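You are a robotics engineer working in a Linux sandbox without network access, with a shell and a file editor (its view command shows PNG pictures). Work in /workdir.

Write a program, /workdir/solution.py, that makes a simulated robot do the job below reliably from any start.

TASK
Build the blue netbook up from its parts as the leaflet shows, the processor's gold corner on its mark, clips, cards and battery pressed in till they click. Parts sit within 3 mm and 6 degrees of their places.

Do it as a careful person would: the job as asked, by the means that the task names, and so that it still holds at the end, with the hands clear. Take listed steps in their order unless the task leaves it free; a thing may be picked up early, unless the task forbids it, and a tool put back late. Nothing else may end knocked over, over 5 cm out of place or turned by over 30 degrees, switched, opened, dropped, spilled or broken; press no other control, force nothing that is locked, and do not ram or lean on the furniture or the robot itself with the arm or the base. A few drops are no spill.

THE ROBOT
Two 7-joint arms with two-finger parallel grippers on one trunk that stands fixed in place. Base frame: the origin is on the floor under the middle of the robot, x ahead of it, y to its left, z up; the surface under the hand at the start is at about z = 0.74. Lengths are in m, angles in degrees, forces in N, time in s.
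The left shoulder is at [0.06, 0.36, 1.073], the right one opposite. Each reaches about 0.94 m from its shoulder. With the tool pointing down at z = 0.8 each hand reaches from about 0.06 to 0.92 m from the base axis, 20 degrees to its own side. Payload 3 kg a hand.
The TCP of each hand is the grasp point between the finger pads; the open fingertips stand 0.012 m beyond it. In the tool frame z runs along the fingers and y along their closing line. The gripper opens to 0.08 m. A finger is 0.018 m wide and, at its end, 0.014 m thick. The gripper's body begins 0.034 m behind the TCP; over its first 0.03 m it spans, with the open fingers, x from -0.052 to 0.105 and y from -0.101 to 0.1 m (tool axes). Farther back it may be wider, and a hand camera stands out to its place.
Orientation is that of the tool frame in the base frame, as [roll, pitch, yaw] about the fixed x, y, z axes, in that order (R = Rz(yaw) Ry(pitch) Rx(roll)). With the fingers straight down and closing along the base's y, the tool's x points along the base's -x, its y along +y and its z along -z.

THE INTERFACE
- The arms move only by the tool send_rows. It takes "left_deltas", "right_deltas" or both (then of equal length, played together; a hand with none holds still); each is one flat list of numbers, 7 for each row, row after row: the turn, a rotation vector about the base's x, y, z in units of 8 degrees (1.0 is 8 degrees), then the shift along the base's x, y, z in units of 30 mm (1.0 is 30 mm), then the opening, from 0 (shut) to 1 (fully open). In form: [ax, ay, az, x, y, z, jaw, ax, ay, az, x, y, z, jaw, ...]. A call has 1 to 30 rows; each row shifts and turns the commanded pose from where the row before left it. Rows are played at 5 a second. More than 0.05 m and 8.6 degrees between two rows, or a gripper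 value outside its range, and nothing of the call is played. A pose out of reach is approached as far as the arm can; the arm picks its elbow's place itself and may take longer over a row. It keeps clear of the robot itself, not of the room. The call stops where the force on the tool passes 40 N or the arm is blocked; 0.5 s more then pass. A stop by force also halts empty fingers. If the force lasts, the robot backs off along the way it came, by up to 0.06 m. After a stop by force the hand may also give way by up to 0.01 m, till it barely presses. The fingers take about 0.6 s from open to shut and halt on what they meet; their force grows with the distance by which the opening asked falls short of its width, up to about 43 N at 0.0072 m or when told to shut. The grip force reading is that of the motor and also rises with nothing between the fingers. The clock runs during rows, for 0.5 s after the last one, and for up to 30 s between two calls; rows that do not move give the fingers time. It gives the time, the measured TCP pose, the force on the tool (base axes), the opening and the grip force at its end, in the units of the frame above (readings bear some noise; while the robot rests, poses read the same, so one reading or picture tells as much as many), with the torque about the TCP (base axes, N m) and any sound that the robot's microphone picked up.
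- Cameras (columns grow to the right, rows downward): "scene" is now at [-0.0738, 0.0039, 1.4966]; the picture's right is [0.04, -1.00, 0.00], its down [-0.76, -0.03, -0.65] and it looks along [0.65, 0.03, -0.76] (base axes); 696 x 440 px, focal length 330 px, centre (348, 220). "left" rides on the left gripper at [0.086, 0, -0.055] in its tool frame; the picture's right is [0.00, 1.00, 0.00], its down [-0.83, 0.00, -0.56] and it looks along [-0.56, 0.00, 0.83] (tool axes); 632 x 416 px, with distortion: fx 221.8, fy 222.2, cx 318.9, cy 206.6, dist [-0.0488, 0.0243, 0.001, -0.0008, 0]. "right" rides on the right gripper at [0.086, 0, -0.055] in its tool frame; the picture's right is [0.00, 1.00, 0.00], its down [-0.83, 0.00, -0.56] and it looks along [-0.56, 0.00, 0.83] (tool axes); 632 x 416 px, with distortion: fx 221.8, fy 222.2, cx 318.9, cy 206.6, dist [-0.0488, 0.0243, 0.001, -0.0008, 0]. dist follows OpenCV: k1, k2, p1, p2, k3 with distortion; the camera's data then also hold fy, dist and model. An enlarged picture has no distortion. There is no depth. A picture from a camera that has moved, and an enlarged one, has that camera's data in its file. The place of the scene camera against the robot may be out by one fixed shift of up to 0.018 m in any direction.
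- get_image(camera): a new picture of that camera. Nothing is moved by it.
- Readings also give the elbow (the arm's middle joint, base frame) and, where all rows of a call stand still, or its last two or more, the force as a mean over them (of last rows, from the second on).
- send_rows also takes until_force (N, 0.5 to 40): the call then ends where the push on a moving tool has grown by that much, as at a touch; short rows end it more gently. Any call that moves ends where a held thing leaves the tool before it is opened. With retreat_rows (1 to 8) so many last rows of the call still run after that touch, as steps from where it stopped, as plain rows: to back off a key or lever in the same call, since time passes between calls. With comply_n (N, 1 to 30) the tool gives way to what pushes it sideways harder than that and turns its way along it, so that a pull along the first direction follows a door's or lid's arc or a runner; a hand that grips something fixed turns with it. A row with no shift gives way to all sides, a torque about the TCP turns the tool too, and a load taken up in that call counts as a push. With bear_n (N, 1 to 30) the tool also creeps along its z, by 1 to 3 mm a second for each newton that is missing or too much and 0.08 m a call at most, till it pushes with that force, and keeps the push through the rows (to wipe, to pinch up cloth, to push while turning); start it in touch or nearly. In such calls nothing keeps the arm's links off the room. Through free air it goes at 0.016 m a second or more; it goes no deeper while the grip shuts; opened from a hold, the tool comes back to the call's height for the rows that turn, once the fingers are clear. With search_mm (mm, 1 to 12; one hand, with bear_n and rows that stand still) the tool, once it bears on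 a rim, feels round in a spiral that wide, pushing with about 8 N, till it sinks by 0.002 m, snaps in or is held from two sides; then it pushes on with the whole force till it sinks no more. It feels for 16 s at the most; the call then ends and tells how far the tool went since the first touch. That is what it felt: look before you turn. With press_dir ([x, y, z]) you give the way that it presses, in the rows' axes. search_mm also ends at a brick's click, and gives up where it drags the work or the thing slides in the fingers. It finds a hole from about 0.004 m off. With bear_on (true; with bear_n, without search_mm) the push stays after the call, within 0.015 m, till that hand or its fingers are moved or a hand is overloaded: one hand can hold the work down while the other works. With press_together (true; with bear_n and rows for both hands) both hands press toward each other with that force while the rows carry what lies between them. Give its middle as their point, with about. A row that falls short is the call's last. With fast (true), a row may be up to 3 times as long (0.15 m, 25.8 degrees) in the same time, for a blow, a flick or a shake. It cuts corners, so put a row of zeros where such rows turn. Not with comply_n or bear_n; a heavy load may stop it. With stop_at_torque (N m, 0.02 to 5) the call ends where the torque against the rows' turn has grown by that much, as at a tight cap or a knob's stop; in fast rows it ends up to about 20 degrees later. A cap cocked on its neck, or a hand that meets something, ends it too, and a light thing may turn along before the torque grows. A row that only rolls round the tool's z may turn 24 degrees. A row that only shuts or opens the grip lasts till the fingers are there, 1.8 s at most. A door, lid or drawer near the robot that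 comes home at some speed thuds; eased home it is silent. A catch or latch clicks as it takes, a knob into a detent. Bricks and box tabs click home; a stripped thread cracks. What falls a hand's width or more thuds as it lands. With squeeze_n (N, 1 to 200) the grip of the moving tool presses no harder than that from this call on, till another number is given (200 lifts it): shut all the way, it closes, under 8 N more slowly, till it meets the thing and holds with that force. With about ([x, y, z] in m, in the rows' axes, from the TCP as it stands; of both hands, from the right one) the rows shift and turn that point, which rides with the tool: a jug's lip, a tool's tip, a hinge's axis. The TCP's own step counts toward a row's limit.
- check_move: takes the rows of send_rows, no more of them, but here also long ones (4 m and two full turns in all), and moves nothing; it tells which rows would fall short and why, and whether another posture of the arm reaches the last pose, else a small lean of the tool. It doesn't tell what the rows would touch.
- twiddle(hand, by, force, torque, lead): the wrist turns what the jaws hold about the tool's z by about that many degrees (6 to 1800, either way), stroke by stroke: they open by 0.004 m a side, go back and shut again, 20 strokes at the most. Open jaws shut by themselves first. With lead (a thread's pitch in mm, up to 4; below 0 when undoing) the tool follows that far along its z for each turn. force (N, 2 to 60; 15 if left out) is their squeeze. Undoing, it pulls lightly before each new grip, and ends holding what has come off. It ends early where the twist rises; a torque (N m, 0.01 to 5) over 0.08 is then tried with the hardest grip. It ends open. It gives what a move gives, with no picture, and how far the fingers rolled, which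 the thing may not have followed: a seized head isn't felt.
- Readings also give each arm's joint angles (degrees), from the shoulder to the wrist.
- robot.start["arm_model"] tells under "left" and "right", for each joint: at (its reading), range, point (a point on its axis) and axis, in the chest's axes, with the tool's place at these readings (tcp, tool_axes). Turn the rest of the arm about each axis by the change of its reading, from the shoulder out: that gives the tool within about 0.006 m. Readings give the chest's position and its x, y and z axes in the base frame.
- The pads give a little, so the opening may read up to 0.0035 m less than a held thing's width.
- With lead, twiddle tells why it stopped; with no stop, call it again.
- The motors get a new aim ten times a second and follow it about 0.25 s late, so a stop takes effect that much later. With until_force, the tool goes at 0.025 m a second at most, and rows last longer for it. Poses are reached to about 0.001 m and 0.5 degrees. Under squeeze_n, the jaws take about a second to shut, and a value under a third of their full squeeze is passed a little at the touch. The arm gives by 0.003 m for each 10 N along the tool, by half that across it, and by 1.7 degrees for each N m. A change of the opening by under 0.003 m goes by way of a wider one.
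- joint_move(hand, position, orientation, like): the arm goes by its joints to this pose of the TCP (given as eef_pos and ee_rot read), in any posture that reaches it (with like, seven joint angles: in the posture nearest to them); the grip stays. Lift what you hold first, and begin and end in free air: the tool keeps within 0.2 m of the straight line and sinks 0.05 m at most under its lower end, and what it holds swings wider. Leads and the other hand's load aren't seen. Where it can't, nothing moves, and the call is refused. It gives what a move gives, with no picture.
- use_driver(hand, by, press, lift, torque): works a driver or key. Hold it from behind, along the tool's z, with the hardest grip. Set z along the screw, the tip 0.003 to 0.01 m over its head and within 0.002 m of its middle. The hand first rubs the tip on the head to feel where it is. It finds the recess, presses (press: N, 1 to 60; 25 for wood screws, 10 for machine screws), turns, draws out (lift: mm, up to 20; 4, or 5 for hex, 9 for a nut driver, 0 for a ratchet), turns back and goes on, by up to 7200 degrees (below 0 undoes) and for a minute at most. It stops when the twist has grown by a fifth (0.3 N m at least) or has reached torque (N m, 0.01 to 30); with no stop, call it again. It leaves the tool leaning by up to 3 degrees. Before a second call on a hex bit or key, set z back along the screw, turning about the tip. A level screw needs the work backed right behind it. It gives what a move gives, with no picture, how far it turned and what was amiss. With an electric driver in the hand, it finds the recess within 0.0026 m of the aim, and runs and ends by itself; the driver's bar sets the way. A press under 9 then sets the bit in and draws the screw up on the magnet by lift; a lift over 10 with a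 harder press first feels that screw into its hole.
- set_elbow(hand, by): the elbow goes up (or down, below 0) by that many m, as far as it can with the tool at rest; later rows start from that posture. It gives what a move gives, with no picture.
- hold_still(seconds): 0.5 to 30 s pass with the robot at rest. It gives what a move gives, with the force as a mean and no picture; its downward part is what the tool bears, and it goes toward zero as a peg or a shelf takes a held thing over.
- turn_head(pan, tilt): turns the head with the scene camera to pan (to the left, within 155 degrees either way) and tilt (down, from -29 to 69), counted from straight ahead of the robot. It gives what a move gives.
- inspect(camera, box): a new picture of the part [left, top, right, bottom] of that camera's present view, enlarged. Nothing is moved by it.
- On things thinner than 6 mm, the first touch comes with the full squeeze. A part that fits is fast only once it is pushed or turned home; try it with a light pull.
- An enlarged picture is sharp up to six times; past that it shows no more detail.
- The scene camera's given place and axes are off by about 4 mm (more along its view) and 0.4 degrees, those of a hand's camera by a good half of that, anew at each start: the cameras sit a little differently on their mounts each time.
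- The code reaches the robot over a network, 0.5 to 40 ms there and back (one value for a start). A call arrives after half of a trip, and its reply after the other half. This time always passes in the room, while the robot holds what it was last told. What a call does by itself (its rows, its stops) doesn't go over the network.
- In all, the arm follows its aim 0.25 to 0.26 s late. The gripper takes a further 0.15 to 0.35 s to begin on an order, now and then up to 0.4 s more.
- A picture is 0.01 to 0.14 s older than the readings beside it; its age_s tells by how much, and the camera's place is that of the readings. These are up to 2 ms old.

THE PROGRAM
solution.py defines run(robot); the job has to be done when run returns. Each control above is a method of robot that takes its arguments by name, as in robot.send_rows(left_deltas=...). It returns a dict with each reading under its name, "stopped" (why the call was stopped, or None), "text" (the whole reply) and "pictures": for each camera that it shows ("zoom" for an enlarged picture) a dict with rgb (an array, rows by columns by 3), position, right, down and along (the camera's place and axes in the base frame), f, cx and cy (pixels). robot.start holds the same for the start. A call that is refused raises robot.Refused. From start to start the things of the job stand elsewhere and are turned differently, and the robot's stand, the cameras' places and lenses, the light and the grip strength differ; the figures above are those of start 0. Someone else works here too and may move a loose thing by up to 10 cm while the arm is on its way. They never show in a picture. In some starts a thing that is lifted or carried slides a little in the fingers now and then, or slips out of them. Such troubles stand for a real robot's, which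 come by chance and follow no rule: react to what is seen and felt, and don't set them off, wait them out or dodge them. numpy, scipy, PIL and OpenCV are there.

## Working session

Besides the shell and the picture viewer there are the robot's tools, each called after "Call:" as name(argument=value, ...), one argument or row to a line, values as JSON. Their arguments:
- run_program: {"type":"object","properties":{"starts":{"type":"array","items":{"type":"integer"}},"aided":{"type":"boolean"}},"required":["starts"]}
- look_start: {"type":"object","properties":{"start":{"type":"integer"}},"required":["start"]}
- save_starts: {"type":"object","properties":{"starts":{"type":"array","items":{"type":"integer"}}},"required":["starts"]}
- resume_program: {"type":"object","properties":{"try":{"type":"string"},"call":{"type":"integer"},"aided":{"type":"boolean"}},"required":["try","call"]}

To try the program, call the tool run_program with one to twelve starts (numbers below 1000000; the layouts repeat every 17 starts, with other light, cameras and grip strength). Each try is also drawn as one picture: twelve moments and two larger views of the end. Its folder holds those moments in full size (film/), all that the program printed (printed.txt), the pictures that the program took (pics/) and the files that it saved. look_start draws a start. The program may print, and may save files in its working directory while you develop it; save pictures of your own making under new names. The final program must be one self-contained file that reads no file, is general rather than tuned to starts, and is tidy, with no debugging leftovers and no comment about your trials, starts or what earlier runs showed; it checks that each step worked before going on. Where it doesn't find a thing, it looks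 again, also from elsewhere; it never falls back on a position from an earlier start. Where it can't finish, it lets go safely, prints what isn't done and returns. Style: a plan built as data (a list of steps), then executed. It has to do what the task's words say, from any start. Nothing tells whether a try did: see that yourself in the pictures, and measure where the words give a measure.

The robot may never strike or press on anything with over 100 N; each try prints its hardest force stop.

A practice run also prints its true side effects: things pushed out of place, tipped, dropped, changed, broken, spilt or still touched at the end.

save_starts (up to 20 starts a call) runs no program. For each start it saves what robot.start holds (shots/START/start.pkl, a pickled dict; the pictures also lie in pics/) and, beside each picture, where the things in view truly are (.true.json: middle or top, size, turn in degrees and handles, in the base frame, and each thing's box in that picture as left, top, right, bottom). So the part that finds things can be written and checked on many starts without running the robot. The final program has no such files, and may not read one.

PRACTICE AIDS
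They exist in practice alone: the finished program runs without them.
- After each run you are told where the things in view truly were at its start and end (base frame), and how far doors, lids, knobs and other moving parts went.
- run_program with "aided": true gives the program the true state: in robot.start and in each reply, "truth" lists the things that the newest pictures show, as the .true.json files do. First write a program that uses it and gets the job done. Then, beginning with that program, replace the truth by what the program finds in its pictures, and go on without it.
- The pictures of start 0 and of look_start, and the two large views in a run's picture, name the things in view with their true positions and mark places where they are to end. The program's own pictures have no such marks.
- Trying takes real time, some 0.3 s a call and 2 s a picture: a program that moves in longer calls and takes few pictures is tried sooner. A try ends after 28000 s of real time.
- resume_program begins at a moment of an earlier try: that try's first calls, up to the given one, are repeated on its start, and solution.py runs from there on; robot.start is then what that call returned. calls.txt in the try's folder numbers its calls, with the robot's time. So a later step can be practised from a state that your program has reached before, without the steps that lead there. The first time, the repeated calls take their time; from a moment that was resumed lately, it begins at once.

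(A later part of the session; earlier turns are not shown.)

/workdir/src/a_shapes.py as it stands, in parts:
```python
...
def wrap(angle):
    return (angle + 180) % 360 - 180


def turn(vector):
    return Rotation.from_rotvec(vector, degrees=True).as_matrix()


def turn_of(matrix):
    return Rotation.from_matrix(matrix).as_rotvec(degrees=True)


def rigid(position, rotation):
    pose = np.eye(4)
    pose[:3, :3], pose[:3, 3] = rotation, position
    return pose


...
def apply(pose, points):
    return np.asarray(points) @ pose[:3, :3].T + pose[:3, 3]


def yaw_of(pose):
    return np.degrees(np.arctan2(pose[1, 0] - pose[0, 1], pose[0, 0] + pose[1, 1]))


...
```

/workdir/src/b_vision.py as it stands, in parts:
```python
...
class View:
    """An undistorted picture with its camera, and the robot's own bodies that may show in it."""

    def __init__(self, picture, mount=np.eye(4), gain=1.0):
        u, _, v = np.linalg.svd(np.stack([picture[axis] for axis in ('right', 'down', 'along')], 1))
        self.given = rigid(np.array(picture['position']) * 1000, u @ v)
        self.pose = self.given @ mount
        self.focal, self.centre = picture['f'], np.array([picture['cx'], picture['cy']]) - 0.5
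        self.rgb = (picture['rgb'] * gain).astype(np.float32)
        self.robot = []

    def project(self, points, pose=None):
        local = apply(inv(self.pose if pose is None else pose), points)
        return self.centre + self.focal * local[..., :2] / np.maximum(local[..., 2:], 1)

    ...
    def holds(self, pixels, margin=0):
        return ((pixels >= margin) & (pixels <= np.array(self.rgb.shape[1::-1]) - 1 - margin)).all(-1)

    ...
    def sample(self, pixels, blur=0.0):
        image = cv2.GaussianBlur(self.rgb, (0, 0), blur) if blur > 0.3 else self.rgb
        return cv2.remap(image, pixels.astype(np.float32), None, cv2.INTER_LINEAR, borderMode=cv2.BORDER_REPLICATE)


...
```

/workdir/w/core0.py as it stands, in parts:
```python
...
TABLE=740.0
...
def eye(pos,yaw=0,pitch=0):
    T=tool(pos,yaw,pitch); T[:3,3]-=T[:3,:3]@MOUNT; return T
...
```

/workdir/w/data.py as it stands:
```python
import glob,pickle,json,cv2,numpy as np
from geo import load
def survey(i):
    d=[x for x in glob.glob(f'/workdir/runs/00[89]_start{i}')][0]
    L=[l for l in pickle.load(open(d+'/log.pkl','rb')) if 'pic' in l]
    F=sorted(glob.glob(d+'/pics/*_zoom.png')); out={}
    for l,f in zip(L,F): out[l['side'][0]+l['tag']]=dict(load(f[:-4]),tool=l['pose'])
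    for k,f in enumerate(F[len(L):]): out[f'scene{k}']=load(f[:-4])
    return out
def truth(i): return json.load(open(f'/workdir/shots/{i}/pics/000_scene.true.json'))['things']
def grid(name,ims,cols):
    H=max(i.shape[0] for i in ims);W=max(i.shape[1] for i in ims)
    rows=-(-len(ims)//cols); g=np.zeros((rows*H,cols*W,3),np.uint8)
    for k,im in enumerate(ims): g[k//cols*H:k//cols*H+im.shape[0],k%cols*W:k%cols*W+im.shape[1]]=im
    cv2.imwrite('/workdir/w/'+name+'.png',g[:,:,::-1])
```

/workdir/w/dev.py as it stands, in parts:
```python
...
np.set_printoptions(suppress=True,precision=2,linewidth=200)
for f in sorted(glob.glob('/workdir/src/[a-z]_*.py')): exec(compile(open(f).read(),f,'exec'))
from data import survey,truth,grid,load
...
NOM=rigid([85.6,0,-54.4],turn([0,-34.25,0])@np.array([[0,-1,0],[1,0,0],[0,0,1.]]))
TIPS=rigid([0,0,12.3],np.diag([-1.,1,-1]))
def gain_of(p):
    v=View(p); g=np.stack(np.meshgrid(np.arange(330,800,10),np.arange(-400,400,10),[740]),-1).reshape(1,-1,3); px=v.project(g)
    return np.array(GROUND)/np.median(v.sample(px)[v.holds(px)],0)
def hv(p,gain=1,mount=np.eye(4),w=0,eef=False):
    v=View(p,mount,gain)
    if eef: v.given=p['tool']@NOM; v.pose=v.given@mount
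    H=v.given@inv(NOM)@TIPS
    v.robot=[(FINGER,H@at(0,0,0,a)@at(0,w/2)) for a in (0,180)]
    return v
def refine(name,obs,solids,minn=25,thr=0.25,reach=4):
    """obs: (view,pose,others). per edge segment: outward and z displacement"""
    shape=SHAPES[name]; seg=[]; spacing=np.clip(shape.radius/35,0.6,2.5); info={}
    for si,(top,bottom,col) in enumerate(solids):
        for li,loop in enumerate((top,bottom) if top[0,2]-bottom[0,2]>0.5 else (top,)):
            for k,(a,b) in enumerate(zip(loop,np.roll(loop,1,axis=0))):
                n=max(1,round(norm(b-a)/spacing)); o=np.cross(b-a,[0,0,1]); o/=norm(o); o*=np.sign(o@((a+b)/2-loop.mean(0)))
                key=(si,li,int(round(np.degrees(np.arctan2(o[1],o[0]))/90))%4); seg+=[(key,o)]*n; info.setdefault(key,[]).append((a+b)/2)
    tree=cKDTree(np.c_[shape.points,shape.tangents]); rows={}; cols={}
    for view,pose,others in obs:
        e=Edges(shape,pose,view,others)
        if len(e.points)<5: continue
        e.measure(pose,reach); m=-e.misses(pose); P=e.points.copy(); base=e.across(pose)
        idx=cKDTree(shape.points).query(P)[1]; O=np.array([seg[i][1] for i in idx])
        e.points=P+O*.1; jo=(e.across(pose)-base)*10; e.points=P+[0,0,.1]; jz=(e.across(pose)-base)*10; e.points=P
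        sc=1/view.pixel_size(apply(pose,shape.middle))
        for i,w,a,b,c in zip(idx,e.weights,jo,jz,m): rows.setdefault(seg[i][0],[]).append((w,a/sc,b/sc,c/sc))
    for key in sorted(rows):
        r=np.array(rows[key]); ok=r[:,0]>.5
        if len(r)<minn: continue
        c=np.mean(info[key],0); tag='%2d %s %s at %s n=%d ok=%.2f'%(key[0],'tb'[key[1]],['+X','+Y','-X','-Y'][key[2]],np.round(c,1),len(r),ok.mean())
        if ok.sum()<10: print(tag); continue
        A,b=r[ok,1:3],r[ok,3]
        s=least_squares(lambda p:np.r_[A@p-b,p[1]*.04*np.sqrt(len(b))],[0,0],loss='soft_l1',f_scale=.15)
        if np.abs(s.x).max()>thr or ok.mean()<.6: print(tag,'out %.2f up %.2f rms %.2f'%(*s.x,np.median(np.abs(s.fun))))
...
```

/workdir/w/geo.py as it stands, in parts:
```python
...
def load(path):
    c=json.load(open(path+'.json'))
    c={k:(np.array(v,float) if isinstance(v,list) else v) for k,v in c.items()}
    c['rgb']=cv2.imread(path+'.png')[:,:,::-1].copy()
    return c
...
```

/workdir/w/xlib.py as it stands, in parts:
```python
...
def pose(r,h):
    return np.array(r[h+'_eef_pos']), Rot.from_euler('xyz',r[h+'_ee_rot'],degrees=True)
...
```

View /workdir/w/a.png

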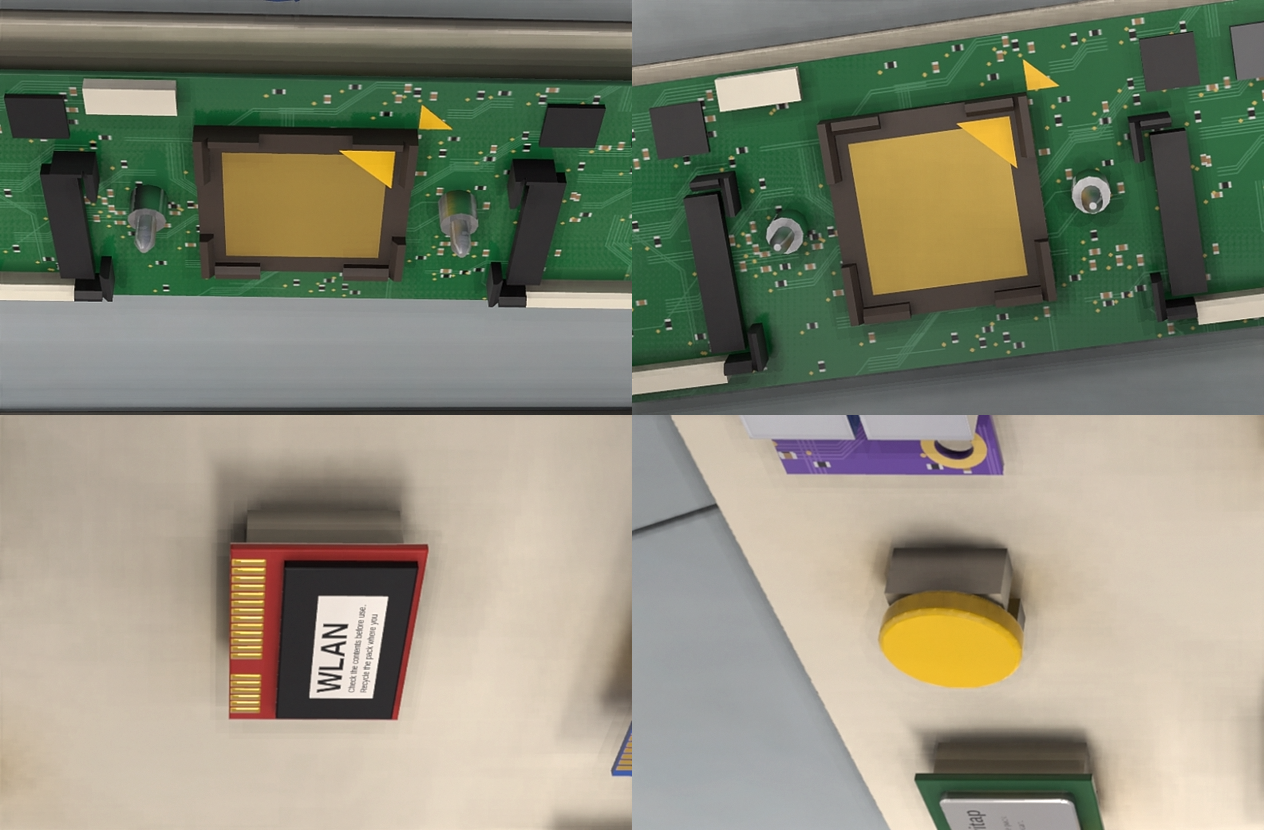

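```bash
cd /workdir && python3 - <<'E'
s=open('src/b_vision.py').read()
old=s[s.index("    def __init__(self, picture, mount"):s.index("    def project(")]
new='''    def __init__(self, picture, given, mount, gain, robot):
        self.given, self.pose, self.robot = given, given @ mount, robot
        self.focal, self.centre = picture['f'], np.array([picture['cx'], picture['cy']]) - 0.5
        self.rgb = (picture['rgb'] * gain).astype(np.float32)

'''
s=s.replace(old,new)
open('src/b_vision.py','w').write(s)
s=open('w/dev.py').read()
old=s[s.index("def gain_of"):s.index("def refine")]
new='''def gain_of(p):
    v=hv(p); g=np.stack(np.meshgrid(np.arange(330,800,10),np.arange(-400,400,10),[740]),-1).reshape(1,-1,3); px=v.project(g)
    return np.array(GROUND)/np.median(v.sample(px)[v.holds(px)],0)
def hv(p,gain=1,mount=np.eye(4),w=0,eef=True):
    H=p['tool']@TIPS
    return View(p,p['tool']@NOM,mount,gain,[(FINGER,H@at(0,0,0,a)@at(0,w/2)) for a in (0,180)])
'''
s=s.replace(old,new).replace("src/[a-z]_*.py","src/[a-y]_*.py")
open('w/dev.py','w').write(s)
E
cat > src/c_arm.py <<'E'


# ---------------------------------------------------------------- the arms

FINGERTIPS = rigid([0, 0, 12.3], np.diag([-1.0, 1, -1]))
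HAND_BODY = ((-36, 36, 107, 42), (0, 60, 50, 42), (-111, 0, 20, 48), (-95, 95, 95, 105))


class Setback(Exception):
    """Something went otherwise than planned."""


def raised(pose, height):
    return at(z=height) @ pose


def intrusion(hand, boxes, points):
    """How far the points, or the table, stand up into a hand's boxes (x from, x to, half y, underside)."""
    x, y, z = apply(inv(hand), points).T
    worst = -np.inf
    for x0, x1, half, low in boxes:
        lowest = apply(hand, [(a, b, low) for a in (x0, x1) for b in (-half, half)])[:, 2].min()
        worst = max(worst, TABLE - lowest, z[(x > x0) & (x < x1) & (np.abs(y) < half)].max(initial=-np.inf) - low)
    return worst


class Arm:
    """One arm. Its pose is that of the fingertips: z up along the fingers, y along their closing line."""

    def __init__(self, robot, side):
        self.robot, self.side, self.sign = robot, side, 1 if side == 'left' else -1
        self.shoulder = np.array([60, 360 * self.sign, 1073])
        self.read(robot.start)
        self.lens = robot.start['pictures'][side]
        u, _, v = np.linalg.svd(np.stack([self.lens[axis] for axis in ('right', 'down', 'along')], 1))
        self.camera = inv(self.pose) @ rigid(np.array(self.lens['position']) * 1000, u @ v)
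        self.mount, self.gain, self.opening = np.eye(4), np.ones(3), self.width

    def read(self, reply):
        rotation = Rotation.from_euler('xyz', reply[self.side + '_ee_rot'], degrees=True).as_matrix()
        self.pose = rigid(np.array(reply[self.side + '_eef_pos']) * 1000, rotation) @ FINGERTIPS
        self.width = reply[self.side + '_width'] * 1000
        self.force = np.array(reply[self.side + '_contact_force'])

    def azimuth(self, point):
        return np.degrees(np.arctan2(point[1] - self.shoulder[1], point[0] - self.shoulder[0]))

    def roll(self, pose):
        """How far the wrist's last joint is from the middle of its range."""
        return wrap(yaw_of(pose) - self.azimuth(pose[:3, 3]) + 45 * self.sign)

    def strain(self, pose):
        """0 for a pose that is easily reached, more near the arm's limits, infinite beyond them."""
        reach = apply(inv(pose), self.shoulder) - [0, 0, 219]
        stretch, roll = np.hypot(norm(reach[:2]) - 88, reach[2]), abs(self.roll(pose))
        if stretch > 710 or roll > 152:
            return np.inf
        return max(0, stretch - 670) / 20 + max(0, roll - 130) / 20

    def line(self, start, goal, step=45):
        """Poses from start to goal, a row apart, that turn the way the wrist can."""
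        yaws = [self.roll(p) + self.azimuth(p[:3, 3]) - 45 * self.sign for p in (start, goal)]
        a, b = (np.r_[p[:3, 3], turn_of(p[:3, :3] @ turn([0, 0, -yaw])), yaw] for p, yaw in zip((start, goal), yaws))
        count = int(np.ceil(max(norm((b - a)[:3]) / step, norm((b - a)[3:]) / 7.5, 1)))
        return [rigid(p[:3], turn(p[3:6]) @ turn([0, 0, p[6]])) for p in np.linspace(a, b, count + 1)[1:]]

    def send(self, path, **options):
        """Play a path from where the hand stands. Returns the last reply."""
        tools = [pose @ inv(FINGERTIPS) for pose in (self.pose, *path)]
        rows = [[*turn_of(b[:3, :3] @ a[:3, :3].T) / 8, *(b - a)[:3, 3] / 30, self.opening / 80]
                for a, b in zip(tools, tools[1:])]
        for first in range(0, len(rows), 30):
            deltas = np.round(rows[first:first + 30], 6).ravel().tolist()
            reply = self.robot.send_rows(**{self.side + '_deltas': deltas}, **options)
            self.read(reply)
            if reply['stopped']:
                break
        return reply

    def move(self, goal, step=45, **options):
        return self.send(self.line(self.pose, goal, step), **options)

    def settle(self, goal, within=0.2):
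        """Correct the pose till the readings agree with the goal."""
        for _ in range(5):
            miss = inv(goal) @ self.pose
            if norm(miss[:3, 3]) < within and norm(turn_of(miss[:3, :3])) < within:
                break
            self.move(goal)

    def jaws(self, opening, **options):
        self.opening = min(opening, 80)
        self.send([self.pose], **options)

    def picture(self, points=None, box=None):
        """A view from the hand's camera, enlarged to a box or so that it just holds the points."""
        size = np.array(self.lens['rgb'].shape[1::-1])
        if box is None:
            local = apply(inv(self.pose @ self.camera @ self.mount), points)
            pixels = self.lens['f'] * local[:, :2] / np.maximum(local[:, 2:], 10) + [self.lens['cx'], self.lens['cy']]
            low, high = np.clip(pixels.min(0) - 8, 0, size), np.clip(pixels.max(0) + 8, 0, size)
            half = size / 2 * max(0.2, ((high - low) / size).max())
            middle = np.clip((low + high) / 2, half, size - half)
            box = np.r_[middle - half, middle + half]
        zoom = self.robot.inspect(camera=self.side, box=[int(v) for v in np.rint(box)])['pictures']['zoom']
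        fingers = [(FINGER, self.pose @ at(yaw=yaw) @ at(y=self.width / 2)) for yaw in (0, 180)]
        return View(zoom, self.pose @ self.camera, self.mount, self.gain, fingers)

    def stance(self, eye, yaw, pitch=0):
        """The hand's pose that puts its camera at eye."""
        return rigid(eye, turn([0, 0, yaw]) @ turn([0, pitch, 0])) @ at(*-self.camera[:3, 3])

    def facing(self, point, distance, yaw, slant, pitch=0):
        """The hand's pose from which the camera sees a point at that slant from the vertical."""
        yaw += self.azimuth(point)
        return self.stance(point + turn([0, 0, yaw]) @ turn([0, -slant, 0]) @ [0, 0, distance], yaw, pitch)
E
python3 - <<'E'
import pickle
s=pickle.load(open('/workdir/shots/0/start.pkl','rb')); print(s.keys()); print({k:(v if k!='rgb' else v.shape) for k,v in s['pictures']['left'].items()}); print(s.get('text'))
E
```

```text
dict_keys(['stopped', 'text', 'time_s', 'left_eef_pos', 'left_ee_rot', 'left_contact_force', 'left_moment', 'left_width', 'left_grip_force', 'left_joint angles', 'left_elbow', 'right_eef_pos', 'right_ee_rot', 'right_contact_force', 'right_moment', 'right_width', 'right_grip_force', 'right_joint angles', 'right_elbow', 'chest position', 'chest axes', 'head pan, tilt', 'pictures', 'arm_model'])
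{'position': array([0.4599, 0.2284, 1.0404]), 'right': array([-2.e-04,  1.e+00, -5.e-04]), 'down': array([8.266e-01, 4.000e-04, 5.628e-01]), 'along': array([ 5.628e-01, -3.000e-04, -8.266e-01]), 'f': 221.8, 'cx': 318.9, 'cy': 206.6, 'fy': 222.2, 'dist': array([-0.0488,  0.0243,  0.001 , -0.0008,  0.    ]), 'model': 'radial', 'age_s': 0.026, 'rgb': (416, 632, 3)}
time_s: 0.0
left_eef_pos: [0.5466, 0.2283, 0.9862]
left_ee_rot: [180.0, 0.0, 180.0]
left_contact_force: [0.3, 0.4, 0.8]
left_moment: [0.04, -0.02, 0.0]
left_width: 0.08
left_grip_force: 0.1
left_joint angles: [9.7, -1.0, 5.5, 133.3, 0.1, 47.7, 15.1]
left_elbow: [0.1322, 0.3391, 1.3889]
right_eef_pos: [0.54, -0.2577, 1.0264]
right_ee_rot: [180.0, 0.0, -180.0]
right_contact_force: [0.4, 0.6, -0.6]
right_moment: [0.02, 0.01, -0.01]
right_width: 0.0803
right_grip_force: 0.1
right_joint angles: [6.3, -6.7, 5.6, 133.3, 0.8, 53.3, 11.4]
right_elbow: [0.1022, -0.3488, 1.3964]
chest position: [-0.0001, -0.0, 1.0729]
chest axes: [[1.0, 0.0004, 0.0], [-0.0004, 1.0, 0.0], [0.0, 0.0, 1.0]]
head pan, tilt: [2.5, 49.2]
```

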